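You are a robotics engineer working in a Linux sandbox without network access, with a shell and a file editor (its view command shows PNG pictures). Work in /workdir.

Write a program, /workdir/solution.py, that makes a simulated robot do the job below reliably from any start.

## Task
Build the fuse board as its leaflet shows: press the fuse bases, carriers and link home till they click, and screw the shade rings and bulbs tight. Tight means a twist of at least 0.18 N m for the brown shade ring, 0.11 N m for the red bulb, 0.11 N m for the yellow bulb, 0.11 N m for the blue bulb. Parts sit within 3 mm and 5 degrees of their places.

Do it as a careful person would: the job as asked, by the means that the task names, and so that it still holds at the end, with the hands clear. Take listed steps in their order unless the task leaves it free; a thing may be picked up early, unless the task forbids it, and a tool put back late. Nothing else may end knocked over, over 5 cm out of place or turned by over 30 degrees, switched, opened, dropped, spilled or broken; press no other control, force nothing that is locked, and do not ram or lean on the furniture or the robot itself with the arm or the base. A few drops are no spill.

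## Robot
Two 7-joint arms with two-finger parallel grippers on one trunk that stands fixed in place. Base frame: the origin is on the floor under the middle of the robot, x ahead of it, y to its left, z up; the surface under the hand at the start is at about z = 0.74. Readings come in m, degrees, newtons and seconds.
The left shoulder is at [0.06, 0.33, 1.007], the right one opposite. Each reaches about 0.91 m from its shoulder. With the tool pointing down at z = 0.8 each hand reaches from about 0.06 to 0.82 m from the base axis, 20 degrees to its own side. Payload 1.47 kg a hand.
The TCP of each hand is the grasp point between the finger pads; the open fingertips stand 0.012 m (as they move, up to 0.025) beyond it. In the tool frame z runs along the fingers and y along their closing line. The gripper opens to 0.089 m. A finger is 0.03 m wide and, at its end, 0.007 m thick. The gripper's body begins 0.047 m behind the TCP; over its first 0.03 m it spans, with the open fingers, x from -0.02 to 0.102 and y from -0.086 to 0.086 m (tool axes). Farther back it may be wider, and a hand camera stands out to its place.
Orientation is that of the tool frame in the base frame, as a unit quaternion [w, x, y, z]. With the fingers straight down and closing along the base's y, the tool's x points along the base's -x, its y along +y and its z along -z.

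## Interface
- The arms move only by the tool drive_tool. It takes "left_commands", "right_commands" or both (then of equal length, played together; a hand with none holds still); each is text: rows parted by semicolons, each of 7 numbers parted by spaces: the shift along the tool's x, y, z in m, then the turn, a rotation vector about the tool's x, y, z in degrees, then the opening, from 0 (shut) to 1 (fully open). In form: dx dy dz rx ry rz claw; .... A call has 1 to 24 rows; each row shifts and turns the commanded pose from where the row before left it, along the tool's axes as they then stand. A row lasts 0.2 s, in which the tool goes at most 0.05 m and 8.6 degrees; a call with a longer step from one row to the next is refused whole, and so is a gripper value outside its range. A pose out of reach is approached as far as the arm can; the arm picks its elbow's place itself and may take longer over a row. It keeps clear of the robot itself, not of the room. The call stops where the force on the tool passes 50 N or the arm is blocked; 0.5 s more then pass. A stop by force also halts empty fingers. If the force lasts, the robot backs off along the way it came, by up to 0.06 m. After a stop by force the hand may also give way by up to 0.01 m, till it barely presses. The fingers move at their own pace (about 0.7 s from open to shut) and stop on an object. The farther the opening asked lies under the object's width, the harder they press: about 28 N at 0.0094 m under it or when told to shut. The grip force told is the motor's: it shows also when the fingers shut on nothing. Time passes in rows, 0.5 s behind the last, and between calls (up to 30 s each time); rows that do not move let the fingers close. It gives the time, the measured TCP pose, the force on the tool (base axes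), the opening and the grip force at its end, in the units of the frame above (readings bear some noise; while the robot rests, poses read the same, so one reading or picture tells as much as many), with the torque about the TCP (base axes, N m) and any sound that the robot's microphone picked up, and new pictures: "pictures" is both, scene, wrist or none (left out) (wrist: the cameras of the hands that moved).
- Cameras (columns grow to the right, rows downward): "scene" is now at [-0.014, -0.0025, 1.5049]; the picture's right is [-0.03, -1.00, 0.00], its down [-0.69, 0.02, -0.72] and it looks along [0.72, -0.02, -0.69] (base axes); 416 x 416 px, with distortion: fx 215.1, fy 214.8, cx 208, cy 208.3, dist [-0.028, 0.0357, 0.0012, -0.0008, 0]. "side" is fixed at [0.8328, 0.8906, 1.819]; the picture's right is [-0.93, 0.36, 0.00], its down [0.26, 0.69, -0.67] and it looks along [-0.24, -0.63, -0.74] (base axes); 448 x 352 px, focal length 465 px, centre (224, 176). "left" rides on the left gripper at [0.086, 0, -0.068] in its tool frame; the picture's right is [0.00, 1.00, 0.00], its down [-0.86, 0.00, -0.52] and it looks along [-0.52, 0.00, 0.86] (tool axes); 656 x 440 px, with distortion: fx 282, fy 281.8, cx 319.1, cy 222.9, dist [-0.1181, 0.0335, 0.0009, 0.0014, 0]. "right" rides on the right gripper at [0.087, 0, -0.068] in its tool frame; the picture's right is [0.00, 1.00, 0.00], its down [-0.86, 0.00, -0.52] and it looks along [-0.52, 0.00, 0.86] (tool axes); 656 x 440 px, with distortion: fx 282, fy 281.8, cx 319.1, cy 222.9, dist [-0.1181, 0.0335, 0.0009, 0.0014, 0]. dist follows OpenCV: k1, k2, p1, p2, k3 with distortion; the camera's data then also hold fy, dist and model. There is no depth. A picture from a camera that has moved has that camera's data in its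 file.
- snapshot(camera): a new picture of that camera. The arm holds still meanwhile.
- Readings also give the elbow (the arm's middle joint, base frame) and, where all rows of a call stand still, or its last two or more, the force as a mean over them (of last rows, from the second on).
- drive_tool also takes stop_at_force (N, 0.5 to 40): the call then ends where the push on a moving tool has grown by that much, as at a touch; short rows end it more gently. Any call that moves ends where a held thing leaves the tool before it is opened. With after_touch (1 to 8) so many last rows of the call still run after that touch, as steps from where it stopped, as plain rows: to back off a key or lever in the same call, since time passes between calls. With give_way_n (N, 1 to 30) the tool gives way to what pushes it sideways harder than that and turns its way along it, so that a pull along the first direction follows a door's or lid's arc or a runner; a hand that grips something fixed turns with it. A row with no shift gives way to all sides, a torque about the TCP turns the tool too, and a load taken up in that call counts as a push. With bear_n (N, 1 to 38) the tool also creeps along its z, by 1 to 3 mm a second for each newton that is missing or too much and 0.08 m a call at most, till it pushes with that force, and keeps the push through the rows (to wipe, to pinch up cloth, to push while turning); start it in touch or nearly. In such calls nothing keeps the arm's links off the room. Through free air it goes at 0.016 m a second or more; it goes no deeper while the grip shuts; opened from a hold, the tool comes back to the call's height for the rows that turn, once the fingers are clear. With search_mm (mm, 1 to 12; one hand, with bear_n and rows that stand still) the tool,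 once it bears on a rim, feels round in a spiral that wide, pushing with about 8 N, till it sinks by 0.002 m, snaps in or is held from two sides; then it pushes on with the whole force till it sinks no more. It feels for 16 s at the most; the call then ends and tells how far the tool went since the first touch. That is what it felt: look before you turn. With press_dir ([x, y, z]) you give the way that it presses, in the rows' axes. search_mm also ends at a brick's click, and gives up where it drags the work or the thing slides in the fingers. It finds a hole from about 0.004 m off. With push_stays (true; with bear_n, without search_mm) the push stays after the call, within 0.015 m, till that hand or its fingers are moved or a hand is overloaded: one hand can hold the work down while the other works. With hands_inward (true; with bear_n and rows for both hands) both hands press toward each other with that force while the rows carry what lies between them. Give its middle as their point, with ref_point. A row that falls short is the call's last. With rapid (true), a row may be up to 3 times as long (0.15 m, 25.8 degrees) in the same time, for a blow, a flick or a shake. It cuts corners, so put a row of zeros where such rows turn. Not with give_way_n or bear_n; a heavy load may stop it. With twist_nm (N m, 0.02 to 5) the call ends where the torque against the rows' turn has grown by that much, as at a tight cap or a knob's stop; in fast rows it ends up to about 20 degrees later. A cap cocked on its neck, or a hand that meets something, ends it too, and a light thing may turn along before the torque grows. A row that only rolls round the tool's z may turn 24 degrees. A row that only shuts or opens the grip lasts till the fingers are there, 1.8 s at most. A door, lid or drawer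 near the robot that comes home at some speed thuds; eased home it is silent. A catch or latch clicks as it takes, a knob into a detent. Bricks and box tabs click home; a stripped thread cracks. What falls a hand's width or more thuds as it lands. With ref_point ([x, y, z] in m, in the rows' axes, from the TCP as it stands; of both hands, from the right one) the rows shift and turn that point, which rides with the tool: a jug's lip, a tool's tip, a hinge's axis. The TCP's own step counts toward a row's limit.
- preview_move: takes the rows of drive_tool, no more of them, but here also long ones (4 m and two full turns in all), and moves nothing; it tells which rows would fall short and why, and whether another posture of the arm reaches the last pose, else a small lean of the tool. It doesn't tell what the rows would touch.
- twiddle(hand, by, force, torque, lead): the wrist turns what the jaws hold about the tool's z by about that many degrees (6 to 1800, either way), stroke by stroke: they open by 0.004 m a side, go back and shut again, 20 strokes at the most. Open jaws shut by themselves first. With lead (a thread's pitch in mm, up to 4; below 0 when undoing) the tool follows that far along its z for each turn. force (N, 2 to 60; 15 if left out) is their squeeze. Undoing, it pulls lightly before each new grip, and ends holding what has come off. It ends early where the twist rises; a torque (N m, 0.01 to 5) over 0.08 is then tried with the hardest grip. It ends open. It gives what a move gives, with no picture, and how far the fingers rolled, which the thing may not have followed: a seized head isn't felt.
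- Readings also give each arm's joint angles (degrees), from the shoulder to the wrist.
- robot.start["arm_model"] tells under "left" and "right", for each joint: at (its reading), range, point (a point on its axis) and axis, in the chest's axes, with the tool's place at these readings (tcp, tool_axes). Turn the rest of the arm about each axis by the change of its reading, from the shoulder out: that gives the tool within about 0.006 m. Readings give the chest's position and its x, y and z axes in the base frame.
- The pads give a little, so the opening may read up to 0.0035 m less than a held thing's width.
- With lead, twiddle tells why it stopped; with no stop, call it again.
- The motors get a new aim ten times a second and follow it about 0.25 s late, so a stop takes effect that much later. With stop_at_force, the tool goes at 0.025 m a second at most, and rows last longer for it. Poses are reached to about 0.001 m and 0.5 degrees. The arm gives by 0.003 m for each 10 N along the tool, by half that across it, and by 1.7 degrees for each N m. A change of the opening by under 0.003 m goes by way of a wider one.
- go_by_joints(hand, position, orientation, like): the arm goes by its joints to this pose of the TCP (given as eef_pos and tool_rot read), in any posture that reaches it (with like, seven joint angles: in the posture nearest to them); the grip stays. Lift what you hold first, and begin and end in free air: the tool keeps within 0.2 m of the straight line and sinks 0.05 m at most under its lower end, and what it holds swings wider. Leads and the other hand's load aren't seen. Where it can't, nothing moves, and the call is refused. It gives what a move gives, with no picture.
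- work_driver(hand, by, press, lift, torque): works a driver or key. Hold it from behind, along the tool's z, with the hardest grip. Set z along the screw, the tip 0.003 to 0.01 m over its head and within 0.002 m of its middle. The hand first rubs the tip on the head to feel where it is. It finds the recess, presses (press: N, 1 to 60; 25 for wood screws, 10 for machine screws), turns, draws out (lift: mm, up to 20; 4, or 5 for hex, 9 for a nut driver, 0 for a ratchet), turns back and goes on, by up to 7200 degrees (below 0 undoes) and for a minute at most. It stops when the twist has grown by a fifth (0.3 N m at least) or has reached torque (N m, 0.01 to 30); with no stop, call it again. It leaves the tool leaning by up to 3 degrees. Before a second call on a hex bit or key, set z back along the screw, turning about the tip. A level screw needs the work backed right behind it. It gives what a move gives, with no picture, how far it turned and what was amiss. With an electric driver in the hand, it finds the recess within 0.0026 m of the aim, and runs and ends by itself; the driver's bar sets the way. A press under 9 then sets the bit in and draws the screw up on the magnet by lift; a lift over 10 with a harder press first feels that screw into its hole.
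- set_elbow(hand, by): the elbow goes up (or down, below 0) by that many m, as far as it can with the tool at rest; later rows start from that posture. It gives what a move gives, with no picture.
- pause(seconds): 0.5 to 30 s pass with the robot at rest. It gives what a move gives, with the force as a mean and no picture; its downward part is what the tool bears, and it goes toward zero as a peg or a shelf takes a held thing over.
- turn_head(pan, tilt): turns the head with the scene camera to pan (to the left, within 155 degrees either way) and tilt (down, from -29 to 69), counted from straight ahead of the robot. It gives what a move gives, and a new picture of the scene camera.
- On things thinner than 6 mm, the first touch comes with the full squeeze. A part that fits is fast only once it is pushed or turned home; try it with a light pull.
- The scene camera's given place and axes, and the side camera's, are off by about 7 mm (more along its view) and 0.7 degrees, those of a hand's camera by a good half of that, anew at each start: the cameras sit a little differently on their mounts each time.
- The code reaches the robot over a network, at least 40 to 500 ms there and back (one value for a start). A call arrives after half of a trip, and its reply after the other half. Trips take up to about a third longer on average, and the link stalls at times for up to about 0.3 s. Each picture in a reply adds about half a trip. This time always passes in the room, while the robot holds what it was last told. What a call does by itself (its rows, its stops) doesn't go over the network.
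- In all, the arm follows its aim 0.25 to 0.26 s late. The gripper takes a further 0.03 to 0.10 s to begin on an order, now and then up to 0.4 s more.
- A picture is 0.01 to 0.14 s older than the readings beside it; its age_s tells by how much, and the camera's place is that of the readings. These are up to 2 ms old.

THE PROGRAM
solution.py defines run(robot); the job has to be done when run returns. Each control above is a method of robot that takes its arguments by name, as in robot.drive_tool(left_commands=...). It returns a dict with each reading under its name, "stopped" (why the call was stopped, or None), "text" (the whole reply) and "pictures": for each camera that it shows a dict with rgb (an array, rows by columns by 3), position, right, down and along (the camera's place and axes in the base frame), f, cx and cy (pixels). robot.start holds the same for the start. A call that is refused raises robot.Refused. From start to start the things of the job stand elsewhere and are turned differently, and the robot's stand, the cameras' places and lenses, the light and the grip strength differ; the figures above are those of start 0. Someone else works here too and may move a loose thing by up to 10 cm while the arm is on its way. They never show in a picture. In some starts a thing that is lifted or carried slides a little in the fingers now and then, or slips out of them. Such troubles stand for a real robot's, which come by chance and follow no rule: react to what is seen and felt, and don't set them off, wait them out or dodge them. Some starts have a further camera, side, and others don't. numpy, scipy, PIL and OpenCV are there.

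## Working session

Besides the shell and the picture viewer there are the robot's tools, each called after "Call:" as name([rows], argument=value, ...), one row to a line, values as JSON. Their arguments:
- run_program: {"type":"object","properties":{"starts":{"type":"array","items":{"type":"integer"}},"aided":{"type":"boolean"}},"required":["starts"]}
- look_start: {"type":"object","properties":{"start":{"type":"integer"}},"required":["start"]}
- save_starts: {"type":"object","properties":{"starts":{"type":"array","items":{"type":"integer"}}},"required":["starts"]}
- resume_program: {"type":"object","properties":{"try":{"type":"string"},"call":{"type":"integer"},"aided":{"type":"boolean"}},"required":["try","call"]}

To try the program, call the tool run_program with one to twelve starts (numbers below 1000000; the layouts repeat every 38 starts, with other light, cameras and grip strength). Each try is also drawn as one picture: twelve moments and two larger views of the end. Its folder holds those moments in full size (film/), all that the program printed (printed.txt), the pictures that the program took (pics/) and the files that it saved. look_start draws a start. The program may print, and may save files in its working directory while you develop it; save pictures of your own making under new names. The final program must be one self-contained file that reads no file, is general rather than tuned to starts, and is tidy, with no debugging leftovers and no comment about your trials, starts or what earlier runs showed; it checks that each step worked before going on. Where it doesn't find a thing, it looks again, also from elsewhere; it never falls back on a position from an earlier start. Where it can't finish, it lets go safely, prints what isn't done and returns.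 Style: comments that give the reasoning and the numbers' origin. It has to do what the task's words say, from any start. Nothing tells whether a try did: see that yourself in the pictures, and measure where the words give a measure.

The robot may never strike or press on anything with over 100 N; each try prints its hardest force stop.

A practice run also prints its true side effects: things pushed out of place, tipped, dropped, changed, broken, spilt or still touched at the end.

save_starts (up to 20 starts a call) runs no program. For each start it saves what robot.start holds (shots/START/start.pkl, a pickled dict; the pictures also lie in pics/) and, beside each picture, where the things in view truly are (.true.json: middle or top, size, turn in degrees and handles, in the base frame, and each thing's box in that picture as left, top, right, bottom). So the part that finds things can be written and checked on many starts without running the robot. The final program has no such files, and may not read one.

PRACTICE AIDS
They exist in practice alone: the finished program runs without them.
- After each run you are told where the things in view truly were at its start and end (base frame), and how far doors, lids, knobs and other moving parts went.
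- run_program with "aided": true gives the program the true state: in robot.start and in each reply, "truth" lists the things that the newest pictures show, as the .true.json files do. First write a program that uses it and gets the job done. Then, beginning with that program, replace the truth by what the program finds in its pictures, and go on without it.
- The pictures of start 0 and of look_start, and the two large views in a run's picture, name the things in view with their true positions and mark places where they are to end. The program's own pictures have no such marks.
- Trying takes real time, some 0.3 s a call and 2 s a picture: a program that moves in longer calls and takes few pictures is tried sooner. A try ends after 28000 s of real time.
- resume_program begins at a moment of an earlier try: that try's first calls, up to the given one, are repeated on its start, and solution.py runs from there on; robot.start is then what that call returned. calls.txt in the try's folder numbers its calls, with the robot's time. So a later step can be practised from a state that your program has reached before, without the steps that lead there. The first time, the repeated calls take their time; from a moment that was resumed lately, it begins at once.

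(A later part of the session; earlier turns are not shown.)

Call:
run_program(starts=[217708,967740,108582,191789,788437,787828,572925,176769,183669], aided=false)

```text
start 217708: the program ran to its end; ended at 1565 s after 749 calls; force stops 0; side effects: none; picture: runs/046_start217708/film.png
truly, at the start (base frame, m): cream lamp dome middle [0.449, -0.128, 0.752], turned -95.0 degrees; cream lamp dome middle [0.639, -0.364, 0.759], turned 103.0 degrees; cream lamp dome middle [0.728, -0.369, 0.758], turned 43.0 degrees; large fuse base middle [0.534, 0.288, 0.767], turned 79.0 degrees; large fuse carrier middle [0.665, 0.338, 0.769], turned -156.0 degrees; brown shade ring middle [0.654, -0.151, 0.758], turned 169.0 degrees; red bulb middle [0.763, -0.23, 0.792], turned 90.0 degrees; medium fuse base middle [0.474, 0.057, 0.761], turned -138.0 degrees; medium fuse carrier middle [0.465, 0.39, 0.759], turned -33.0 degrees; brown shade ring middle [0.649, -0.269, 0.758], turned 0.0 degrees; yellow bulb middle [0.779, -0.068, 0.789], turned 15.0 degrees; small fuse base middle [0.538, 0.382, 0.763], turned -2.0 degrees; small fuse carrier middle [0.785, 0.052, 0.771], turned -53.0 degrees; brown shade ring middle [0.351, -0.295, 0.746], turned 164.0 degrees; blue bulb middle [0.505, -0.242, 0.789], turned 113.0 degrees; black neutral link middle [0.787, 0.234, 0.763], turned 144.0 degrees
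truly, at the end (base frame, m): cream lamp dome middle [0.687, 0.16, 0.794], turned -134.0 degrees; cream lamp dome middle [0.688, 0.072, 0.794], turned -163.0 degrees; cream lamp dome middle [0.688, -0.014, 0.794], turned 53.0 degrees; large fuse base middle [0.587, 0.16, 0.797], turned 90.0 degrees; large fuse carrier middle [0.588, 0.16, 0.819], turned -90.0 degrees; brown shade ring middle [0.687, 0.16, 0.812], turned 142.0 degrees; red bulb middle [0.687, 0.16, 0.839], turned -9.0 degrees; medium fuse base middle [0.587, 0.073, 0.795], turned 90.0 degrees; medium fuse carrier middle [0.588, 0.073, 0.815], turned -90.0 degrees; brown shade ring middle [0.687, 0.073, 0.812], turned -57.0 degrees; yellow bulb middle [0.687, 0.073, 0.839], turned -111.0 degrees; small fuse base middle [0.587, -0.014, 0.793], turned -90.0 degrees; small fuse carrier middle [0.588, -0.014, 0.811], turned -90.0 degrees; brown shade ring middle [0.687, -0.014, 0.812], turned 136.0 degrees; blue bulb middle [0.687, -0.014, 0.839], turned -8.0 degrees; black neutral link middle [0.587, -0.073, 0.806], turned 90.0 degrees
large fuse base: clicked
medium fuse base: clicked
small fuse base: clicked
neutral link: clicked
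large fuse carrier: clicked
medium fuse carrier: clicked
small fuse carrier: clicked
lamp dome: seated
lamp dome: seated
lamp dome: seated
shade ring: tight at 0.51 N m
shade ring: tight at 0.45 N m
shade ring: tight at 0.48 N m
red bulb: tight at 0.72 N m
yellow bulb: tight at 0.50 N m
blue bulb: tight at 0.40 N m
The fuse board is built; 7 catches hold.

start 967740: the program ran to its end; ended at 1535 s after 786 calls; force stops 0; side effects: none; picture: runs/046_start967740/film.png
truly, at the start (base frame, m): cream lamp dome middle [0.6, -0.156, 0.764], turned -163.0 degrees; cream lamp dome middle [0.449, -0.061, 0.752], turned 48.0 degrees; cream lamp dome middle [0.457, -0.265, 0.752], turned -17.0 degrees; large fuse base middle [0.479, 0.341, 0.764], turned -161.0 degrees; large fuse carrier middle [0.485, 0.232, 0.759], turned -3.0 degrees; brown shade ring middle [0.688, -0.145, 0.758], turned 23.0 degrees; red bulb middle [0.703, -0.304, 0.789], turned -143.0 degrees; medium fuse base middle [0.564, 0.329, 0.765], turned -24.0 degrees; medium fuse carrier middle [0.784, 0.322, 0.773], turned 171.0 degrees; brown shade ring middle [0.626, -0.281, 0.758], turned 160.0 degrees; yellow bulb middle [0.714, -0.382, 0.777], turned -108.0 degrees; small fuse base middle [0.779, 0.22, 0.763], turned -80.0 degrees; small fuse carrier middle [0.657, 0.342, 0.766], turned -164.0 degrees; brown shade ring middle [0.436, -0.366, 0.746], turned 114.0 degrees; blue bulb middle [0.793, -0.069, 0.789], turned -80.0 degrees; black neutral link middle [0.727, 0.251, 0.763], turned -1.0 degrees
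truly, at the end (base frame, m): cream lamp dome middle [0.69, 0.159, 0.794], turned -124.0 degrees; cream lamp dome middle [0.69, 0.073, 0.794], turned -6.0 degrees; cream lamp dome middle [0.688, -0.014, 0.794], turned 157.0 degrees; large fuse base middle [0.589, 0.16, 0.797], turned -90.0 degrees; large fuse carrier middle [0.59, 0.16, 0.819], turned -90.0 degrees; brown shade ring middle [0.689, 0.16, 0.812], turned 9.0 degrees; red bulb middle [0.689, 0.16, 0.839], turned 158.0 degrees; medium fuse base middle [0.589, 0.073, 0.795], turned 90.0 degrees; medium fuse carrier middle [0.59, 0.073, 0.815], turned 90.0 degrees; brown shade ring middle [0.689, 0.073, 0.812], turned 145.0 degrees; yellow bulb middle [0.689, 0.073, 0.839], turned -118.0 degrees; small fuse base middle [0.589, -0.014, 0.793], turned -90.0 degrees; small fuse carrier middle [0.59, -0.014, 0.811], turned 90.0 degrees; brown shade ring middle [0.689, -0.014, 0.812], turned -61.0 degrees; blue bulb middle [0.689, -0.014, 0.839], turned 160.0 degrees; black neutral link middle [0.589, -0.073, 0.806], turned -90.0 degrees
large fuse base: clicked
medium fuse base: clicked
small fuse base: clicked
neutral link: clicked
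large fuse carrier: clicked
Trying again: the medium fuse carrier did not go in
medium fuse carrier: clicked
small fuse carrier: clicked
lamp dome: seated
lamp dome: seated
lamp dome: seated
shade ring: tight at 0.49 N m
shade ring: tight at 0.59 N m
shade ring: tight at 0.50 N m
red bulb: tight at 0.40 N m
yellow bulb: tight at 0.45 N m
blue bulb: tight at 0.46 N m
The fuse board is built; 7 catches hold.

start 108582: the program ran to its end; ended at 1633 s after 765 calls; force stops 0; side effects: none; picture: runs/046_start108582/film.png
truly, at the start (base frame, m): cream lamp dome middle [0.702, -0.43, 0.752], turned -123.0 degrees; cream lamp dome middle [0.406, -0.25, 0.752], turned 23.0 degrees; cream lamp dome middle [0.601, -0.402, 0.762], turned -122.0 degrees; large fuse base middle [0.402, 0.168, 0.761], turned -40.0 degrees; large fuse carrier middle [0.399, 0.276, 0.759], turned -60.0 degrees; brown shade ring middle [0.631, -0.247, 0.758], turned -6.0 degrees; red bulb middle [0.486, -0.422, 0.777], turned 143.0 degrees; medium fuse base middle [0.427, 0.074, 0.759], turned -1.0 degrees; medium fuse carrier middle [0.736, 0.224, 0.771], turned -10.0 degrees; brown shade ring middle [0.539, -0.256, 0.758], turned 99.0 degrees; yellow bulb middle [0.713, -0.356, 0.792], turned 90.0 degrees; small fuse base middle [0.587, 0.24, 0.763], turned 44.0 degrees; small fuse carrier middle [0.404, 0.39, 0.752], turned -35.0 degrees; brown shade ring middle [0.723, -0.129, 0.758], turned 8.0 degrees; blue bulb middle [0.713, -0.204, 0.792], turned 90.0 degrees; black neutral link middle [0.726, 0.287, 0.772], turned -90.0 degrees
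truly, at the end (base frame, m): cream lamp dome middle [0.637, -0.064, 0.794], turned -68.0 degrees; cream lamp dome middle [0.638, 0.109, 0.794], turned 179.0 degrees; cream lamp dome middle [0.638, 0.022, 0.794], turned -146.0 degrees; large fuse base middle [0.538, 0.11, 0.797], turned -90.0 degrees; large fuse carrier middle [0.537, 0.11, 0.819], turned -90.0 degrees; brown shade ring middle [0.637, 0.022, 0.812], turned -122.0 degrees; red bulb middle [0.638, 0.109, 0.839], turned -134.0 degrees; medium fuse base middle [0.537, 0.023, 0.795], turned -90.0 degrees; medium fuse carrier middle [0.537, 0.023, 0.815], turned 90.0 degrees; brown shade ring middle [0.637, -0.065, 0.812], turned -23.0 degrees; yellow bulb middle [0.637, 0.022, 0.839], turned 127.0 degrees; small fuse base middle [0.537, -0.064, 0.793], turned 90.0 degrees; small fuse carrier middle [0.537, -0.064, 0.812], turned -90.0 degrees; brown shade ring middle [0.638, 0.109, 0.812], turned 51.0 degrees; blue bulb middle [0.637, -0.065, 0.839], turned 174.0 degrees; black neutral link middle [0.537, -0.123, 0.806], turned -90.0 degrees
Trying again: the fingers did not get hold of the large fuse base
large fuse base: clicked
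medium fuse base: clicked
small fuse base: clicked
neutral link: clicked
large fuse carrier: clicked
medium fuse carrier: clicked
small fuse carrier: clicked
lamp dome: seated
lamp dome: seated
lamp dome: seated
shade ring: tight at 0.50 N m
shade ring: tight at 0.50 N m
shade ring: tight at 0.44 N m
red bulb: tight at 0.51 N m
yellow bulb: tight at 0.72 N m
blue bulb: tight at 0.62 N m
The fuse board is built; 7 catches hold.

start 191789: the program ran to its end; ended at 1732 s after 792 calls; force stops 0; side effects: none; picture: runs/046_start191789/film.png
truly, at the start (base frame, m): cream lamp dome middle [0.511, -0.169, 0.752], turned 139.0 degrees; cream lamp dome middle [0.6, -0.448, 0.752], turned 75.0 degrees; cream lamp dome middle [0.516, -0.055, 0.758], turned -136.0 degrees; large fuse base middle [0.508, 0.219, 0.761], turned -158.0 degrees; large fuse carrier middle [0.811, 0.276, 0.773], turned -101.0 degrees; brown shade ring middle [0.67, -0.306, 0.758], turned -179.0 degrees; red bulb middle [0.721, -0.425, 0.777], turned -65.0 degrees; medium fuse base middle [0.522, 0.09, 0.753], turned -179.0 degrees; medium fuse carrier middle [0.792, 0.357, 0.771], turned 22.0 degrees; brown shade ring middle [0.539, -0.277, 0.757], turned -4.0 degrees; yellow bulb middle [0.52, -0.35, 0.777], turned 52.0 degrees; small fuse base middle [0.511, 0.339, 0.757], turned 68.0 degrees; small fuse carrier middle [0.602, 0.267, 0.764], turned -107.0 degrees; brown shade ring middle [0.824, -0.466, 0.746], turned -118.0 degrees; blue bulb middle [0.845, -0.031, 0.789], turned 98.0 degrees; black neutral link middle [0.695, 0.343, 0.763], turned 39.0 degrees
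truly, at the end (base frame, m): cream lamp dome middle [0.74, 0.022, 0.794], turned 80.0 degrees; cream lamp dome middle [0.74, -0.065, 0.794], turned 67.0 degrees; cream lamp dome middle [0.74, 0.109, 0.794], turned -89.0 degrees; large fuse base middle [0.64, 0.109, 0.797], turned -91.0 degrees; large fuse carrier middle [0.64, 0.109, 0.819], turned -91.0 degrees; brown shade ring middle [0.739, 0.022, 0.812], turned 112.0 degrees; red bulb middle [0.74, 0.109, 0.839], turned -90.0 degrees; medium fuse base middle [0.639, 0.022, 0.795], turned 90.0 degrees; medium fuse carrier middle [0.64, 0.022, 0.815], turned -90.0 degrees; brown shade ring middle [0.74, 0.109, 0.812], turned 90.0 degrees; yellow bulb middle [0.739, 0.022, 0.839], turned 131.0 degrees; small fuse base middle [0.639, -0.065, 0.793], turned -90.0 degrees; small fuse carrier middle [0.64, -0.065, 0.811], turned 90.0 degrees; brown shade ring middle [0.739, -0.065, 0.812], turned -5.0 degrees; blue bulb middle [0.739, -0.065, 0.839], turned -56.0 degrees; black neutral link middle [0.639, -0.124, 0.806], turned 90.0 degrees
large fuse base: clicked
medium fuse base: clicked
small fuse base: clicked
neutral link: clicked
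large fuse carrier: clicked
medium fuse carrier: clicked
small fuse carrier: clicked when pressed again
lamp dome: seated
lamp dome: seated
lamp dome: seated
shade ring: tight at 0.50 N m
shade ring: tight at 0.44 N m
shade ring: tight at 0.48 N m
red bulb: tight at 0.52 N m
yellow bulb: tight at 0.61 N m
blue bulb: tight at 0.46 N m
The fuse board is built; 7 catches hold.

start 788437: the program ran to its end; ended at 1449 s after 769 calls; force stops 0; side effects: none; picture: runs/046_start788437/film.png
truly, at the start (base frame, m): cream lamp dome middle [0.415, 0.048, 0.758], turned 107.0 degrees; cream lamp dome middle [0.427, -0.115, 0.76], turned 17.0 degrees; cream lamp dome middle [0.453, -0.383, 0.761], turned -153.0 degrees; large fuse base middle [0.513, 0.287, 0.767], turned -90.0 degrees; large fuse carrier middle [0.637, 0.365, 0.773], turned 66.0 degrees; brown shade ring middle [0.734, -0.079, 0.758], turned -82.0 degrees; red bulb middle [0.507, -0.279, 0.789], turned 21.0 degrees; medium fuse base middle [0.726, 0.184, 0.765], turned -15.0 degrees; medium fuse carrier middle [0.414, 0.171, 0.754], turned 0.0 degrees; brown shade ring middle [0.5, -0.469, 0.746], turned 83.0 degrees; yellow bulb middle [0.711, -0.43, 0.777], turned 163.0 degrees; small fuse base middle [0.41, 0.338, 0.751], turned 56.0 degrees; small fuse carrier middle [0.426, 0.269, 0.759], turned 168.0 degrees; brown shade ring middle [0.438, -0.28, 0.757], turned -3.0 degrees; blue bulb middle [0.74, -0.148, 0.789], turned -108.0 degrees; black neutral link middle [0.68, 0.306, 0.763], turned 49.0 degrees
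truly, at the end (base frame, m): cream lamp dome middle [0.637, 0.111, 0.794], turned 109.0 degrees; cream lamp dome middle [0.638, 0.023, 0.794], turned 23.0 degrees; cream lamp dome middle [0.636, -0.064, 0.794], turned -167.0 degrees; large fuse base middle [0.537, 0.11, 0.797], turned -90.0 degrees; large fuse carrier middle [0.537, 0.11, 0.819], turned 90.0 degrees; brown shade ring middle [0.637, 0.11, 0.812], turned -60.0 degrees; red bulb middle [0.637, 0.11, 0.839], turned -8.0 degrees; medium fuse base middle [0.537, 0.023, 0.795], turned -90.0 degrees; medium fuse carrier middle [0.537, 0.023, 0.815], turned -90.0 degrees; brown shade ring middle [0.637, -0.064, 0.812], turned -82.0 degrees; yellow bulb middle [0.637, 0.023, 0.839], turned 152.0 degrees; small fuse base middle [0.537, -0.064, 0.793], turned -90.0 degrees; small fuse carrier middle [0.537, -0.064, 0.811], turned -90.0 degrees; brown shade ring middle [0.637, 0.023, 0.812], turned -158.0 degrees; blue bulb middle [0.637, -0.064, 0.839], turned -160.0 degrees; black neutral link middle [0.537, -0.123, 0.806], turned 90.0 degrees
large fuse base: clicked
medium fuse base: clicked
small fuse base: clicked
neutral link: clicked
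large fuse carrier: clicked
medium fuse carrier: clicked
small fuse carrier: clicked
lamp dome: seated
lamp dome: seated
lamp dome: seated
shade ring: tight at 0.65 N m
shade ring: tight at 0.43 N m
shade ring: tight at 0.47 N m
red bulb: tight at 0.45 N m
yellow bulb: tight at 0.42 N m
blue bulb: tight at 0.38 N m
The fuse board is built; 7 catches hold.

start 787828: the program ran to its end; ended at 1578 s after 769 calls; force stops 0; side effects: none; picture: runs/046_start787828/film.png
truly, at the start (base frame, m): cream lamp dome middle [0.406, -0.036, 0.752], turned -78.0 degrees; cream lamp dome middle [0.735, -0.051, 0.764], turned -73.0 degrees; cream lamp dome middle [0.447, -0.356, 0.764], turned -91.0 degrees; large fuse base middle [0.604, 0.351, 0.767], turned 167.0 degrees; large fuse carrier middle [0.596, 0.213, 0.772], turned -64.0 degrees; brown shade ring middle [0.602, -0.208, 0.758], turned 60.0 degrees; red bulb middle [0.419, -0.232, 0.777], turned -18.0 degrees; medium fuse base middle [0.418, 0.136, 0.76], turned -58.0 degrees; medium fuse carrier middle [0.412, 0.257, 0.759], turned 121.0 degrees; brown shade ring middle [0.667, -0.434, 0.746], turned -77.0 degrees; yellow bulb middle [0.563, -0.318, 0.789], turned -61.0 degrees; small fuse base middle [0.513, 0.305, 0.763], turned -91.0 degrees; small fuse carrier middle [0.684, 0.263, 0.764], turned -116.0 degrees; brown shade ring middle [0.399, -0.431, 0.746], turned 12.0 degrees; blue bulb middle [0.598, -0.453, 0.777], turned 4.0 degrees; black neutral link middle [0.717, 0.355, 0.763], turned -134.0 degrees
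truly, at the end (base frame, m): cream lamp dome middle [0.637, 0.023, 0.794], turned -59.0 degrees; cream lamp dome middle [0.636, 0.111, 0.794], turned -94.0 degrees; cream lamp dome middle [0.636, -0.063, 0.794], turned -123.0 degrees; large fuse base middle [0.537, 0.111, 0.797], turned -90.0 degrees; large fuse carrier middle [0.538, 0.111, 0.819], turned 90.0 degrees; brown shade ring middle [0.637, 0.111, 0.812], turned 112.0 degrees; red bulb middle [0.637, 0.111, 0.839], turned 39.0 degrees; medium fuse base middle [0.537, 0.024, 0.795], turned -90.0 degrees; medium fuse carrier middle [0.538, 0.024, 0.815], turned 90.0 degrees; brown shade ring middle [0.637, 0.024, 0.812], turned 133.0 degrees; yellow bulb middle [0.637, 0.024, 0.839], turned 120.0 degrees; small fuse base middle [0.537, -0.063, 0.793], turned -90.0 degrees; small fuse carrier middle [0.538, -0.063, 0.811], turned 90.0 degrees; brown shade ring middle [0.637, -0.063, 0.812], turned 88.0 degrees; blue bulb middle [0.637, -0.063, 0.839], turned 1.0 degrees; black neutral link middle [0.537, -0.122, 0.806], turned -90.0 degrees
large fuse base: clicked
medium fuse base: clicked
small fuse base: clicked
neutral link: clicked
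Trying again: the fingers did not get hold of the large fuse carrier
large fuse carrier: clicked
medium fuse carrier: clicked
small fuse carrier: clicked
lamp dome: seated
lamp dome: seated
lamp dome: seated
shade ring: tight at 0.48 N m
shade ring: tight at 0.44 N m
shade ring: tight at 0.51 N m
red bulb: tight at 0.44 N m
yellow bulb: tight at 0.51 N m
blue bulb: tight at 0.79 N m
The fuse board is built; 7 catches hold.

start 572925: the program ran to its end; ended at 1500 s after 786 calls; force stops 0; side effects: none; picture: runs/046_start572925/film.png
truly, at the start (base frame, m): cream lamp dome middle [0.553, -0.2, 0.764], turned 155.0 degrees; cream lamp dome middle [0.553, -0.282, 0.764], turned 90.0 degrees; cream lamp dome middle [0.447, -0.227, 0.764], turned 161.0 degrees; large fuse base middle [0.409, 0.083, 0.762], turned -48.0 degrees; large fuse carrier middle [0.638, 0.22, 0.773], turned -90.0 degrees; brown shade ring middle [0.646, -0.21, 0.758], turned 179.0 degrees; red bulb middle [0.748, -0.354, 0.789], turned -6.0 degrees; medium fuse base middle [0.513, 0.22, 0.765], turned -90.0 degrees; medium fuse carrier middle [0.644, 0.385, 0.771], turned -92.0 degrees; brown shade ring middle [0.345, -0.298, 0.746], turned 80.0 degrees; yellow bulb middle [0.693, -0.443, 0.777], turned -4.0 degrees; small fuse base middle [0.404, 0.184, 0.751], turned -147.0 degrees; small fuse carrier middle [0.495, 0.339, 0.764], turned 100.0 degrees; brown shade ring middle [0.521, -0.389, 0.758], turned 153.0 degrees; blue bulb middle [0.713, -0.204, 0.792], turned 90.0 degrees; black neutral link middle [0.741, 0.125, 0.764], turned 14.0 degrees
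truly, at the end (base frame, m): cream lamp dome middle [0.637, 0.108, 0.794], turned -168.0 degrees; cream lamp dome middle [0.636, -0.065, 0.794], turned 46.0 degrees; cream lamp dome middle [0.638, 0.022, 0.794], turned 129.0 degrees; large fuse base middle [0.537, 0.109, 0.797], turned -90.0 degrees; large fuse carrier middle [0.538, 0.109, 0.819], turned -90.0 degrees; brown shade ring middle [0.637, 0.109, 0.812], turned -115.0 degrees; red bulb middle [0.637, 0.109, 0.839], turned -121.0 degrees; medium fuse base middle [0.537, 0.022, 0.795], turned 90.0 degrees; medium fuse carrier middle [0.538, 0.022, 0.815], turned -90.0 degrees; brown shade ring middle [0.637, 0.022, 0.812], turned 30.0 degrees; yellow bulb middle [0.637, 0.022, 0.839], turned 23.0 degrees; small fuse base middle [0.537, -0.065, 0.793], turned -90.0 degrees; small fuse carrier middle [0.537, -0.065, 0.811], turned 90.0 degrees; brown shade ring middle [0.637, -0.065, 0.812], turned 25.0 degrees; blue bulb middle [0.637, -0.065, 0.839], turned 173.0 degrees; black neutral link middle [0.537, -0.124, 0.806], turned 90.0 degrees
large fuse base: clicked
medium fuse base: clicked
small fuse base: clicked
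neutral link: clicked
large fuse carrier: clicked when pressed again
medium fuse carrier: clicked
small fuse carrier: clicked when pressed again
lamp dome: seated
lamp dome: seated
lamp dome: seated
shade ring: tight at 0.47 N m
shade ring: tight at 0.49 N m
shade ring: tight at 0.49 N m
red bulb: tight at 0.66 N m
yellow bulb: tight at 0.44 N m
blue bulb: tight at 0.50 N m
The fuse board is built; 7 catches hold.

start 176769: the program ran to its end; ended at 1423 s after 735 calls; force stops 0; side effects: none; picture: runs/046_start176769/film.png
truly, at the start (base frame, m): cream lamp dome middle [0.453, -0.285, 0.764], turned -44.0 degrees; cream lamp dome middle [0.628, -0.304, 0.764], turned 58.0 degrees; cream lamp dome middle [0.414, -0.187, 0.752], turned -149.0 degrees; large fuse base middle [0.481, 0.235, 0.767], turned -78.0 degrees; large fuse carrier middle [0.424, 0.05, 0.766], turned -103.0 degrees; brown shade ring middle [0.636, -0.384, 0.758], turned -87.0 degrees; red bulb middle [0.713, -0.33, 0.792], turned 90.0 degrees; medium fuse base middle [0.413, -0.056, 0.76], turned 87.0 degrees; medium fuse carrier middle [0.544, 0.166, 0.771], turned 96.0 degrees; brown shade ring middle [0.62, -0.492, 0.746], turned 93.0 degrees; yellow bulb middle [0.692, -0.463, 0.777], turned 3.0 degrees; small fuse base middle [0.52, 0.334, 0.763], turned 102.0 degrees; small fuse carrier middle [0.575, 0.299, 0.764], turned -28.0 degrees; brown shade ring middle [0.487, -0.443, 0.758], turned 142.0 degrees; blue bulb middle [0.713, -0.254, 0.792], turned 90.0 degrees; black neutral link middle [0.725, 0.206, 0.764], turned -89.0 degrees
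truly, at the end (base frame, m): cream lamp dome middle [0.637, -0.115, 0.794], turned -87.0 degrees; cream lamp dome middle [0.637, -0.028, 0.794], turned -2.0 degrees; cream lamp dome middle [0.637, 0.06, 0.794], turned 34.0 degrees; large fuse base middle [0.537, 0.06, 0.797], turned -90.0 degrees; large fuse carrier middle [0.537, 0.06, 0.819], turned 90.0 degrees; brown shade ring middle [0.637, 0.06, 0.812], turned -67.0 degrees; red bulb middle [0.637, 0.06, 0.839], turned -99.0 degrees; medium fuse base middle [0.537, -0.027, 0.795], turned 90.0 degrees; medium fuse carrier middle [0.537, -0.027, 0.815], turned 90.0 degrees; brown shade ring middle [0.637, -0.114, 0.812], turned 97.0 degrees; yellow bulb middle [0.637, -0.027, 0.839], turned 84.0 degrees; small fuse base middle [0.537, -0.114, 0.793], turned -90.0 degrees; small fuse carrier middle [0.537, -0.114, 0.811], turned -90.0 degrees; brown shade ring middle [0.637, -0.027, 0.812], turned 20.0 degrees; blue bulb middle [0.637, -0.114, 0.839], turned 156.0 degrees; black neutral link middle [0.537, -0.173, 0.806], turned 90.0 degrees
large fuse base: clicked
medium fuse base: clicked
small fuse base: clicked
neutral link: clicked
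large fuse carrier: clicked
medium fuse carrier: clicked
small fuse carrier: clicked
lamp dome: seated
lamp dome: seated
lamp dome: seated
shade ring: tight at 0.50 N m
shade ring: tight at 0.54 N m
shade ring: tight at 0.50 N m
red bulb: tight at 0.74 N m
yellow bulb: tight at 0.53 N m
blue bulb: tight at 0.50 N m
The fuse board is built; 7 catches hold.

start 183669: the program ran to its end; ended at 1424 s after 800 calls; force stops 0; side effects: none; picture: runs/046_start183669/film.png
truly, at the start (base frame, m): cream lamp dome middle [0.458, -0.424, 0.752], turned 77.0 degrees; cream lamp dome middle [0.523, -0.254, 0.764], turned 8.0 degrees; cream lamp dome middle [0.552, -0.44, 0.764], turned 111.0 degrees; large fuse base middle [0.542, 0.275, 0.767], turned -12.0 degrees; large fuse carrier middle [0.688, 0.17, 0.773], turned -90.0 degrees; brown shade ring middle [0.75, -0.498, 0.746], turned 48.0 degrees; red bulb middle [0.763, -0.33, 0.792], turned 90.0 degrees; medium fuse base middle [0.563, 0.17, 0.765], turned -90.0 degrees; medium fuse carrier middle [0.787, 0.154, 0.771], turned 8.0 degrees; brown shade ring middle [0.389, -0.214, 0.746], turned -17.0 degrees; yellow bulb middle [0.678, -0.272, 0.789], turned -35.0 degrees; small fuse base middle [0.451, 0.119, 0.751], turned 39.0 degrees; small fuse carrier middle [0.612, 0.26, 0.764], turned -4.0 degrees; brown shade ring middle [0.643, -0.451, 0.756], turned -16.0 degrees; blue bulb middle [0.798, -0.253, 0.789], turned -80.0 degrees; black neutral link middle [0.645, 0.339, 0.763], turned 66.0 degrees
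truly, at the end (base frame, m): cream lamp dome middle [0.69, -0.113, 0.794], turned -137.0 degrees; cream lamp dome middle [0.689, 0.061, 0.794], turned 102.0 degrees; cream lamp dome middle [0.689, -0.027, 0.794], turned -27.0 degrees; large fuse base middle [0.589, 0.061, 0.797], turned -90.0 degrees; large fuse carrier middle [0.59, 0.061, 0.819], turned -90.0 degrees; brown shade ring middle [0.69, -0.113, 0.812], turned 69.0 degrees; red bulb middle [0.689, 0.061, 0.839], turned -45.0 degrees; medium fuse base middle [0.589, -0.026, 0.795], turned 90.0 degrees; medium fuse carrier middle [0.59, -0.026, 0.815], turned -90.0 degrees; brown shade ring middle [0.689, 0.061, 0.812], turned -59.0 degrees; yellow bulb middle [0.689, -0.026, 0.839], turned -142.0 degrees; small fuse base middle [0.59, -0.113, 0.793], turned -90.0 degrees; small fuse carrier middle [0.59, -0.113, 0.811], turned 90.0 degrees; brown shade ring middle [0.689, -0.026, 0.812], turned 177.0 degrees; blue bulb middle [0.69, -0.113, 0.839], turned 131.0 degrees; black neutral link middle [0.59, -0.172, 0.806], turned 90.0 degrees
large fuse base: clicked
medium fuse base: clicked
small fuse base: clicked
neutral link: clicked
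large fuse carrier: clicked
medium fuse carrier: clicked
small fuse carrier: clicked
lamp dome: seated
lamp dome: seated
lamp dome: seated
shade ring: tight at 0.57 N m
shade ring: tight at 0.59 N m
shade ring: tight at 0.58 N m
red bulb: tight at 0.38 N m
yellow bulb: tight at 0.52 N m
blue bulb: tight at 0.38 N m
The fuse board is built; 7 catches hold.
```

```bash
cd /workdir && cat src/x_debug.py && cat mk.sh && sed -n 150,330p runs/046_start572925/calls.txt | awk '{printf "%s:%s:%s  ", $1,$2,$4} NR%8==0{print ""}'; ls runs/046_start572925/pics | sed -n 1,200p | grep png | tr '\n' ' '
```

```text
import time, pickle, traceback
np.set_printoptions(suppress=True, precision=2, linewidth=200)
LOG = []
def fmt(v):
    if isinstance(v, (float, np.floating)): return f'{v:.2f}'
    if isinstance(v, tuple): return '(' + ' '.join(map(fmt, v)) + ')'
    return str(v)
def note(self, *values):
    LOG.append(f"{self.ncalls} " + ' '.join(map(fmt, values)))
    open('notes.txt', 'a').write(LOG[-1] + '\n')
Job.note, Job.ncalls = note, 0
_call = Job.call
def call(self, name, **kw):
    before = self.reading
    try:
        reply = _call(self, name, **kw)
        if name == 'go_by_joints':
            h = kw['hand']; a = self.arms[h == 'right']
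            open('legs.txt', 'a').write(repr((self.ncalls + 1, h, list(before[h + '_joint angles']), kw['like'], list(reply[h + '_joint angles']), float(a.gap), bool(a.part), reply['time_s'] - before['time_s'])) + '\n')
    except self.robot.Refused as e:
        self.note('REFUSED', name, str(e)[:200]); raise
    self.ncalls += 1
    open('replies.txt', 'a').write(f"{self.ncalls} {name} { {k: v for k, v in kw.items() if 'commands' not in k and k not in ('position', 'orientation', 'like')} } " + ' | '.join(l for l in reply['text'].split('\n') if not l.startswith(('left_', 'right_', 'chest', 'head ')))[:400] + '\n')
    if self.ncalls > 1700: raise SystemError('too long')
    if reply['stopped'] and 'stop_at_force' not in kw and 'search_mm' not in kw and 'twist_nm' not in kw: self.note('STOP', name, reply['stopped'])
    for w in ('thud', 'crack', 'heard: pop'):
        if w in reply['text']: self.note('HEARD', w)
    return reply
Job.call = call
def dump(self, name):
    pickle.dump(dict(board=self.board, mounts=[a.mount for a in self.arms], colours=[getattr(a, 'table_colour', None) for a in self.arms], n=self.ncalls,
        parts=[(p.kind.name, p.pose, p.quality, None if p.home is None else [h is p.home for h in p.kind.homes].index(True), p.fast, p.doubtful) for p in self.parts]), open(name, 'wb'))
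_advance = Job.advance
def advance(self, *a):
    if not any(arm.part for arm in self.arms): dump(self, f'state{self.ncalls}.pk')
    return _advance(self, *a)
Job.advance = advance
_print = print
def print(*a):
    open('notes.txt', 'a').write('PRINT ' + ' '.join(map(str, a)) + '\n')
def restore(job, run, n, start):
    D = pickle.load(open(f'/workdir/runs/{run}_start{start}/state{n}.pk', 'rb')); K = {k.name: k for k in job.kinds}
    job.board, job.ncalls = D['board'], D['n']
    for a, m, c in zip(job.arms, D['mounts'], D['colours']): a.mount, a.table_colour = m, c
    for name, pose, q, h, fast, *more in D['parts']:
        job.parts.append(Part(K[name], pose, q)); job.parts[-1].fast = fast; job.parts[-1].doubtful = any(more)
        if h is not None: job.parts[-1].home = K[name].homes[h]
    job.find_things = lambda: None; job.catches = sum(p.fast for p in job.with_catch())
def run(robot):
    if robot.start.get('time_s', 1) > 0 or 'scene' not in robot.start.get('pictures', {}):
        r, s, n = open('/workdir/tmp/resume.txt').read().split()
        now = robot.start; robot.start = pickle.load(open(f'/workdir/shots/{s}/start.pkl', 'rb'))
        job = Job(robot); job.reading = now
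        if 'left_eef_pos' not in now: job.call('pause', seconds=0.5)
        for a in job.arms: a.opening = a.gap
        restore(job, r, n, s)
    else:
        job = Job(robot)
    try:
        job.build(); job.withdraw()
    except Exception:
        print(traceback.format_exc()[-900:])
    import resource
    for p in (print, _print): p('fast', sum(p.fast for p in job.parts), 'catches', job.catches, 'calls', job.ncalls, 'cpu', round(time.process_time()), 'MB', resource.getrusage(0).ru_maxrss // 1000, 'troubles', sum('Trying again' in l for l in open('notes.txt')))
_picture = Arm.picture
def picture(self):
    v = _picture(self); self.job.last_view = v
    v.n = self.job.ncalls; v.truth = self.job.truth
    pickle.dump(dict(hand=self.name, tool=v.tool, gap=v.gap, mount=self.mount, truth=self.job.truth, board=self.job.board,
        held=self.part and (self.part.kind.name, self.hold), parts=[(p.kind.name, p.pose, p.home is not None) for p in self.job.parts], colour=getattr(self, 'table_colour', None),
        pic=dict(png=cv2.imencode('.png', v.rgb)[1], f=v.focal[0], fy=v.focal[1], cx=v.centre[0], cy=v.centre[1], dist=v.distortion)), open(f'v{v.n}.pk', 'wb'))
    return v
Arm.picture = picture
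_call2 = Job.call
def call2(self, name, **kw):
    reply = _call2(self, name, **kw); self.truth = reply.get('truth'); return reply
Job.call = call2
_drive = Arm.drive
def drive(self, poses, *a, **k):
    p0 = self.pose; r = _drive(self, poses, *a, **k)
    open('replies.txt', 'a').write(f"      way {origin(poses[-1]) - origin(p0)} n {len(poses)} err {origin(self.pose) - origin(poses[-1])} {turn_of(self.pose @ inv(poses[-1]))} F {self.read('wrist_force')} T {self.read('torque')} gap {self.gap:.1f}\n")
    return r
Arm.drive = drive
#!/bin/bash
# usage: mk.sh main-part   -> tmp/lib.py (modules) and solution.py (modules + main part)
cd /workdir; cat src/m*.py > tmp/lib.py; cat tmp/lib.py $@ > solution.py
150:258.3:drive_tool  151:261.1:drive_tool  152:262.3:drive_tool  153:264.3:drive_tool  154:266.1:go_by_joints  155:268.8:go_by_joints  156:269.8:go_by_joints  157:270.9:pause  
158:270.9:snapshot  159:272.0:drive_tool  160:273.1:pause  161:273.2:snapshot  162:275.5:drive_tool  163:278.4:drive_tool  164:279.4:drive_tool  165:281.0:drive_tool  
166:286.7:go_by_joints  167:287.8:pause  168:287.9:snapshot  169:289.7:go_by_joints  170:290.8:pause  171:290.9:snapshot  172:292.4:go_by_joints  173:293.5:pause  
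174:293.6:snapshot  175:295.0:go_by_joints  176:296.1:pause  177:296.3:snapshot  178:302.4:drive_tool  179:304.0:go_by_joints  180:305.1:pause  181:305.2:snapshot  
182:306.3:drive_tool  183:309.1:drive_tool  184:310.1:drive_tool  185:312.1:drive_tool  186:315.7:go_by_joints  187:316.8:pause  188:316.9:snapshot  189:319.2:drive_tool  
190:322.4:drive_tool  191:323.4:drive_tool  192:325.0:drive_tool  193:331.9:go_by_joints  194:333.9:drive_tool  195:336.1:go_by_joints  196:338.4:go_by_joints  197:339.4:pause  
198:339.6:snapshot  199:340.6:drive_tool  200:343.4:drive_tool  201:344.4:drive_tool  202:346.4:drive_tool  203:348.3:go_by_joints  204:350.2:go_by_joints  205:352.1:go_by_joints  
206:353.5:go_by_joints  207:354.6:pause  208:354.7:snapshot  209:355.7:drive_tool  210:356.8:pause  211:356.9:snapshot  212:358.8:drive_tool  213:361.0:drive_tool  
214:366.5:drive_tool  215:367.5:drive_tool  216:369.1:drive_tool  217:371.8:go_by_joints  218:374.9:go_by_joints  219:375.9:pause  220:376.1:snapshot  221:378.7:go_by_joints  
222:380.8:go_by_joints  223:382.2:drive_tool  224:385.1:go_by_joints  225:386.2:pause  226:386.3:snapshot  227:387.4:drive_tool  228:390.0:drive_tool  229:391.2:drive_tool  
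230:393.2:drive_tool  231:394.2:go_by_joints  232:395.6:go_by_joints  233:396.7:pause  234:396.9:snapshot  235:398.7:drive_tool  236:401.5:drive_tool  237:404.4:drive_tool  
238:405.4:drive_tool  239:407.0:drive_tool  240:408.1:drive_tool  241:409.2:go_by_joints  242:411.8:go_by_joints  243:415.0:drive_tool  244:416.6:drive_tool  245:418.2:drive_tool  
246:419.9:go_by_joints  247:421.0:pause  248:421.1:snapshot  249:422.4:drive_tool  250:425.1:drive_tool  251:426.4:drive_tool  252:428.4:drive_tool  253:430.5:go_by_joints  
254:431.4:go_by_joints  255:432.5:pause  256:432.6:snapshot  257:434.4:drive_tool  258:437.2:drive_tool  259:439.9:drive_tool  260:441.0:drive_tool  261:442.6:drive_tool  
262:444.8:go_by_joints  263:445.9:pause  264:445.9:snapshot  265:456.3:drive_tool  266:461.0:go_by_joints  267:462.1:pause  268:462.2:snapshot  269:463.3:drive_tool  
270:465.9:drive_tool  271:467.1:drive_tool  272:469.2:drive_tool  273:470.7:go_by_joints  274:473.1:go_by_joints  275:473.9:go_by_joints  276:475.0:pause  277:475.1:snapshot  
278:477.2:drive_tool  279:480.2:drive_tool  280:481.2:drive_tool  281:482.9:drive_tool  282:484.4:drive_tool  283:485.8:go_by_joints  284:488.2:go_by_joints  285:489.2:go_by_joints  
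286:490.3:pause  287:490.4:snapshot  288:491.6:drive_tool  289:494.4:drive_tool  290:495.4:drive_tool  291:497.4:drive_tool  292:499.3:go_by_joints  293:502.2:go_by_joints  
294:503.4:go_by_joints  295:504.5:pause  296:504.6:snapshot  297:506.6:drive_tool  298:509.4:drive_tool  299:512.7:drive_tool  300:513.7:drive_tool  301:515.3:drive_tool  
302:516.4:drive_tool  303:517.2:go_by_joints  304:519.8:go_by_joints  305:523.1:drive_tool  306:524.7:drive_tool  307:527.0:drive_tool  308:528.5:go_by_joints  309:529.6:pause  
310:529.7:snapshot  311:530.8:drive_tool  312:533.4:drive_tool  313:534.4:drive_tool  314:536.4:drive_tool  315:537.8:go_by_joints  316:539.8:go_by_joints  317:540.9:pause  
318:541.0:snapshot  319:542.9:drive_tool  320:548.3:drive_tool  321:551.8:drive_tool  322:562.2:drive_tool  323:563.2:drive_tool  324:564.8:drive_tool  325:566.1:go_by_joints  
326:568.4:go_by_joints  327:569.4:go_by_joints  328:570.4:pause  329:570.5:snapshot  330:572.9:drive_tool  000_left.png 000_right.png 000_scene.png 000_side.png 013_left.png 016_left.png 020_left.png 023_left.png 029_right.png 032_right.png 036_right.png 039_right.png 043_right.png 046_right.png 050_right.png 053_right.png 057_right.png 060_right.png 064_right.png 067_right.png 072_left.png 076_left.png 079_left.png 083_left.png 086_left.png 090_left.png 093_left.png 097_left.png 102_left.png 111_left.png 122_left.png 129_left.png 139_left.png 148_left.png 153_left.png 163_left.png 172_left.png 177_left.png 187_left.png 190_left.png 198_left.png 201_left.png 204_left.png 207_left.png 212_left.png 219_left.png 231_right.png 242_right.png 245_right.png 255_right.png 261_left.png 270_left.png 285_left.png 293_left.png 302_left.png 306_left.png 316_left.png 327_left.png 336_left.png 351_left.png 359_left.png 371_left.png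 378_left.png 386_left.png 397_left.png 403_right.png 413_right.png 423_right.png 429_right.png 438_right.png 506_left.png 511_left.png 519_left.png 594_left.png 599_right.png 607_right.png 669_right.png 674_right.png 682_right.png 728_left.png 734_right.png 745_right.png 789_left.png 795_right.png 803_right.png 846_right.png 
```

```bash
cd /workdir && ./mk.sh src/x_debug.py && python3 -m py_compile solution.py && md5sum solution.py tmp/final_B.py
```

```text
a3a92495955e9ee48a734ebb60285788  solution.py
eb1ff9ff68472dd901cc4992e0c35f3c  tmp/final_B.py
```

Call:
run_program(starts=[572925,191789], aided=true)

```text
start 572925: the program ran to its end; ended at 1487 s after 806 calls; force stops 0; side effects: none; picture: runs/047_start572925/film.png
truly, at the start (base frame, m): cream lamp dome middle [0.553, -0.2, 0.764], turned 155.0 degrees; cream lamp dome middle [0.553, -0.282, 0.764], turned 90.0 degrees; cream lamp dome middle [0.447, -0.227, 0.764], turned 161.0 degrees; large fuse base middle [0.409, 0.083, 0.762], turned -48.0 degrees; large fuse carrier middle [0.638, 0.22, 0.773], turned -90.0 degrees; brown shade ring middle [0.646, -0.21, 0.758], turned 179.0 degrees; red bulb middle [0.748, -0.354, 0.789], turned -6.0 degrees; medium fuse base middle [0.513, 0.22, 0.765], turned -90.0 degrees; medium fuse carrier middle [0.644, 0.385, 0.771], turned -92.0 degrees; brown shade ring middle [0.345, -0.298, 0.746], turned 80.0 degrees; yellow bulb middle [0.693, -0.443, 0.777], turned -4.0 degrees; small fuse base middle [0.404, 0.184, 0.751], turned -147.0 degrees; small fuse carrier middle [0.495, 0.339, 0.764], turned 100.0 degrees; brown shade ring middle [0.521, -0.389, 0.758], turned 153.0 degrees; blue bulb middle [0.713, -0.204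, 0.792], turned 90.0 degrees; black neutral link middle [0.741, 0.125, 0.764], turned 14.0 degrees
truly, at the end (base frame, m): cream lamp dome middle [0.637, 0.11, 0.794], turned 179.0 degrees; cream lamp dome middle [0.636, -0.064, 0.794], turned 30.0 degrees; cream lamp dome middle [0.638, 0.023, 0.794], turned 97.0 degrees; large fuse base middle [0.538, 0.11, 0.797], turned -90.0 degrees; large fuse carrier middle [0.538, 0.11, 0.819], turned -90.0 degrees; brown shade ring middle [0.638, 0.109, 0.812], turned -116.0 degrees; red bulb middle [0.638, 0.109, 0.839], turned -128.0 degrees; medium fuse base middle [0.537, 0.023, 0.795], turned 90.0 degrees; medium fuse carrier middle [0.538, 0.023, 0.815], turned 90.0 degrees; brown shade ring middle [0.637, 0.022, 0.812], turned 26.0 degrees; yellow bulb middle [0.637, 0.022, 0.839], turned 26.0 degrees; small fuse base middle [0.537, -0.064, 0.793], turned -90.0 degrees; small fuse carrier middle [0.538, -0.064, 0.811], turned 90.0 degrees; brown shade ring middle [0.637, -0.065, 0.812], turned 24.0 degrees; blue bulb middle [0.637, -0.065, 0.839], turned 173.0 degrees; black neutral link middle [0.537, -0.123, 0.806], turned 90.0 degrees
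fast 16 catches 7 calls 805 cpu 107 MB 323 troubles 1

start 191789: the program ran to its end; ended at 1825 s after 821 calls; force stops 0; side effects: none; picture: runs/047_start191789/film.png
truly, at the start (base frame, m): cream lamp dome middle [0.511, -0.169, 0.752], turned 139.0 degrees; cream lamp dome middle [0.6, -0.448, 0.752], turned 75.0 degrees; cream lamp dome middle [0.516, -0.055, 0.758], turned -136.0 degrees; large fuse base middle [0.508, 0.219, 0.761], turned -158.0 degrees; large fuse carrier middle [0.811, 0.276, 0.773], turned -101.0 degrees; brown shade ring middle [0.67, -0.306, 0.758], turned -179.0 degrees; red bulb middle [0.721, -0.425, 0.777], turned -65.0 degrees; medium fuse base middle [0.522, 0.09, 0.753], turned -179.0 degrees; medium fuse carrier middle [0.792, 0.357, 0.771], turned 22.0 degrees; brown shade ring middle [0.539, -0.277, 0.757], turned -4.0 degrees; yellow bulb middle [0.52, -0.35, 0.777], turned 52.0 degrees; small fuse base middle [0.511, 0.339, 0.757], turned 68.0 degrees; small fuse carrier middle [0.602, 0.267, 0.764], turned -107.0 degrees; brown shade ring middle [0.824, -0.466, 0.746], turned -118.0 degrees; blue bulb middle [0.845, -0.031, 0.789], turned 98.0 degrees; black neutral link middle [0.695, 0.343, 0.763], turned 39.0 degrees
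truly, at the end (base frame, m): cream lamp dome middle [0.74, 0.022, 0.794], turned 11.0 degrees; cream lamp dome middle [0.739, -0.065, 0.794], turned 66.0 degrees; cream lamp dome middle [0.74, 0.109, 0.794], turned 4.0 degrees; large fuse base middle [0.639, 0.109, 0.797], turned -90.0 degrees; large fuse carrier middle [0.64, 0.109, 0.819], turned -90.0 degrees; brown shade ring middle [0.74, -0.065, 0.812], turned 96.0 degrees; red bulb middle [0.739, 0.109, 0.839], turned -90.0 degrees; medium fuse base middle [0.64, 0.022, 0.795], turned 90.0 degrees; medium fuse carrier middle [0.64, 0.022, 0.815], turned -90.0 degrees; brown shade ring middle [0.739, 0.109, 0.812], turned 99.0 degrees; yellow bulb middle [0.74, 0.022, 0.839], turned 35.0 degrees; small fuse base middle [0.64, -0.065, 0.793], turned -90.0 degrees; small fuse carrier middle [0.64, -0.065, 0.812], turned 90.0 degrees; brown shade ring middle [0.74, 0.022, 0.812], turned -38.0 degrees; blue bulb middle [0.74, -0.065, 0.839], turned -105.0 degrees; black neutral link middle [0.64, -0.124, 0.806], turned 90.0 degrees
fast 16 catches 7 calls 816 cpu 117 MB 322 troubles 3
```

```bash
cd /workdir && cp tmp/final_B.py solution.py && for s in 572925 191789; do echo == $s; grep -n -E 'HEARD|PRINT (Try|.*again|.*already)|press_home|STOP' runs/047_start$s/notes.txt; grep -n -E 'heard' runs/047_start$s/replies.txt | cut -c1-260; done
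```

```text
== 572925
20:PRINT Trying again: the large fuse base is not where it was
119:111 drive_tool {'stop_at_force': 18} time_s: 183.3 | left joints allow a turn about the tool's z of: [200.0, -190.0] | heard: snap | stopped in row 7 (left hand): the force on the tool changed by as much as was asked; the commanded pose now lies on the row
153:135 drive_tool {'bear_n': 12, 'press_dir': [-1.9977724836806477e-06, 0.002826848064408186, 0.999996004455033], 'search_mm': 3} time_s: 218.4 | left joints allow a turn about the tool's z of: [150.0, -270.0] | the left tool went since the first touch: [0.0,
184:156 drive_tool {'stop_at_force': 18} time_s: 250.2 | left joints allow a turn about the tool's z of: [240.0, -170.0] | heard: snap | stopped in row 7 (left hand): the force on the tool changed by as much as was asked; the commanded pose now lies on the row
281:225 drive_tool {'bear_n': 12, 'press_dir': [0.7730586864825875, -0.0042999322640781545, 0.6343199333430575], 'search_mm': 3} time_s: 368.7 | right joints allow a turn about the tool's z of: [130.0, -210.0] | the right tool went since the first touch: [-0.0
314:248 drive_tool {'stop_at_force': 18} time_s: 407.1 | left joints allow a turn about the tool's z of: [200.0, -190.0] | heard: snap | stopped in row 11 (left hand): the force on the tool changed by as much as was asked; the commanded pose now lies on the ro
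347:271 drive_tool {'stop_at_force': 18} time_s: 442.9 | left joints allow a turn about the tool's z of: [110.0, -270.0] | heard: snap | stopped in row 11 (left hand): the force on the tool changed by as much as was asked; the commanded pose now lies on the ro
406:311 drive_tool {'stop_at_force': 18} time_s: 513.1 | left joints allow a turn about the tool's z of: [220.0, -160.0] | heard: snap | stopped in row 10 (left hand): the force on the tool changed by as much as was asked; the commanded pose now lies on the ro
== 191789
1:PRINT Looking again: the board was not found
85:PRINT Trying again: the small fuse carrier did not go in
93:PRINT Trying again: the small fuse carrier did not go in
146:PRINT Trying again: the shade ring has slid too far in the fingers
135:128 drive_tool {'stop_at_force': 18} time_s: 256.6 | left joints allow a turn about the tool's z of: [200.0, -180.0] | heard: snap | stopped in row 10 (left hand): the force on the tool changed by as much as was asked; the commanded pose now lies on the ro
168:151 drive_tool {'stop_at_force': 18} time_s: 298.6 | left joints allow a turn about the tool's z of: [120.0, -260.0] | heard: snap | stopped in row 8 (left hand): the force on the tool changed by as much as was asked; the commanded pose now lies on the row
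199:172 drive_tool {'bear_n': 12, 'press_dir': [-0.1831758923957576, -0.00018391153854995746, 0.9830801384534037], 'search_mm': 3} time_s: 340.4 | left joints allow a turn about the tool's z of: [230.0, -160.0] | the left tool went since the first touch: [-0.0
259:213 drive_tool {'bear_n': 12, 'press_dir': [0.7621274529201216, -0.0, 0.6474270194434952], 'search_mm': 3} time_s: 423.3 | right joints allow a turn about the tool's z of: [120.0, -220.0] | the right tool went since the first touch: [0.0, 0.0001, -0.0008] 
298:241 drive_tool {'stop_at_force': 18} time_s: 473.1 | left joints allow a turn about the tool's z of: [230.0, -190.0] | heard: snap | stopped in row 11 (left hand): the force on the tool changed by as much as was asked; the commanded pose now lies on the ro
328:261 drive_tool {'stop_at_force': 18} time_s: 511.2 | left joints allow a turn about the tool's z of: [130.0, -270.0] | heard: snap | stopped in row 12 (left hand): the force on the tool changed by as much as was asked; the commanded pose now lies on the ro
385:299 drive_tool {'stop_at_force': 18} time_s: 590.7 | right joints allow a turn about the tool's z of: [180.0, -200.0] | heard: snap, pop | stopped in row 12 (right hand): the force on the tool changed by as much as was asked; the commanded pose now lies on
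419:319 drive_tool {'bear_n': 12, 'press_dir': [0.06798870257795, 0.005999003168642648, 0.9976680551580018], 'search_mm': 3} time_s: 648.8 | right joints allow a turn about the tool's z of: [180.0, -200.0] | the right tool went since the first touch: [0.0035, 
```

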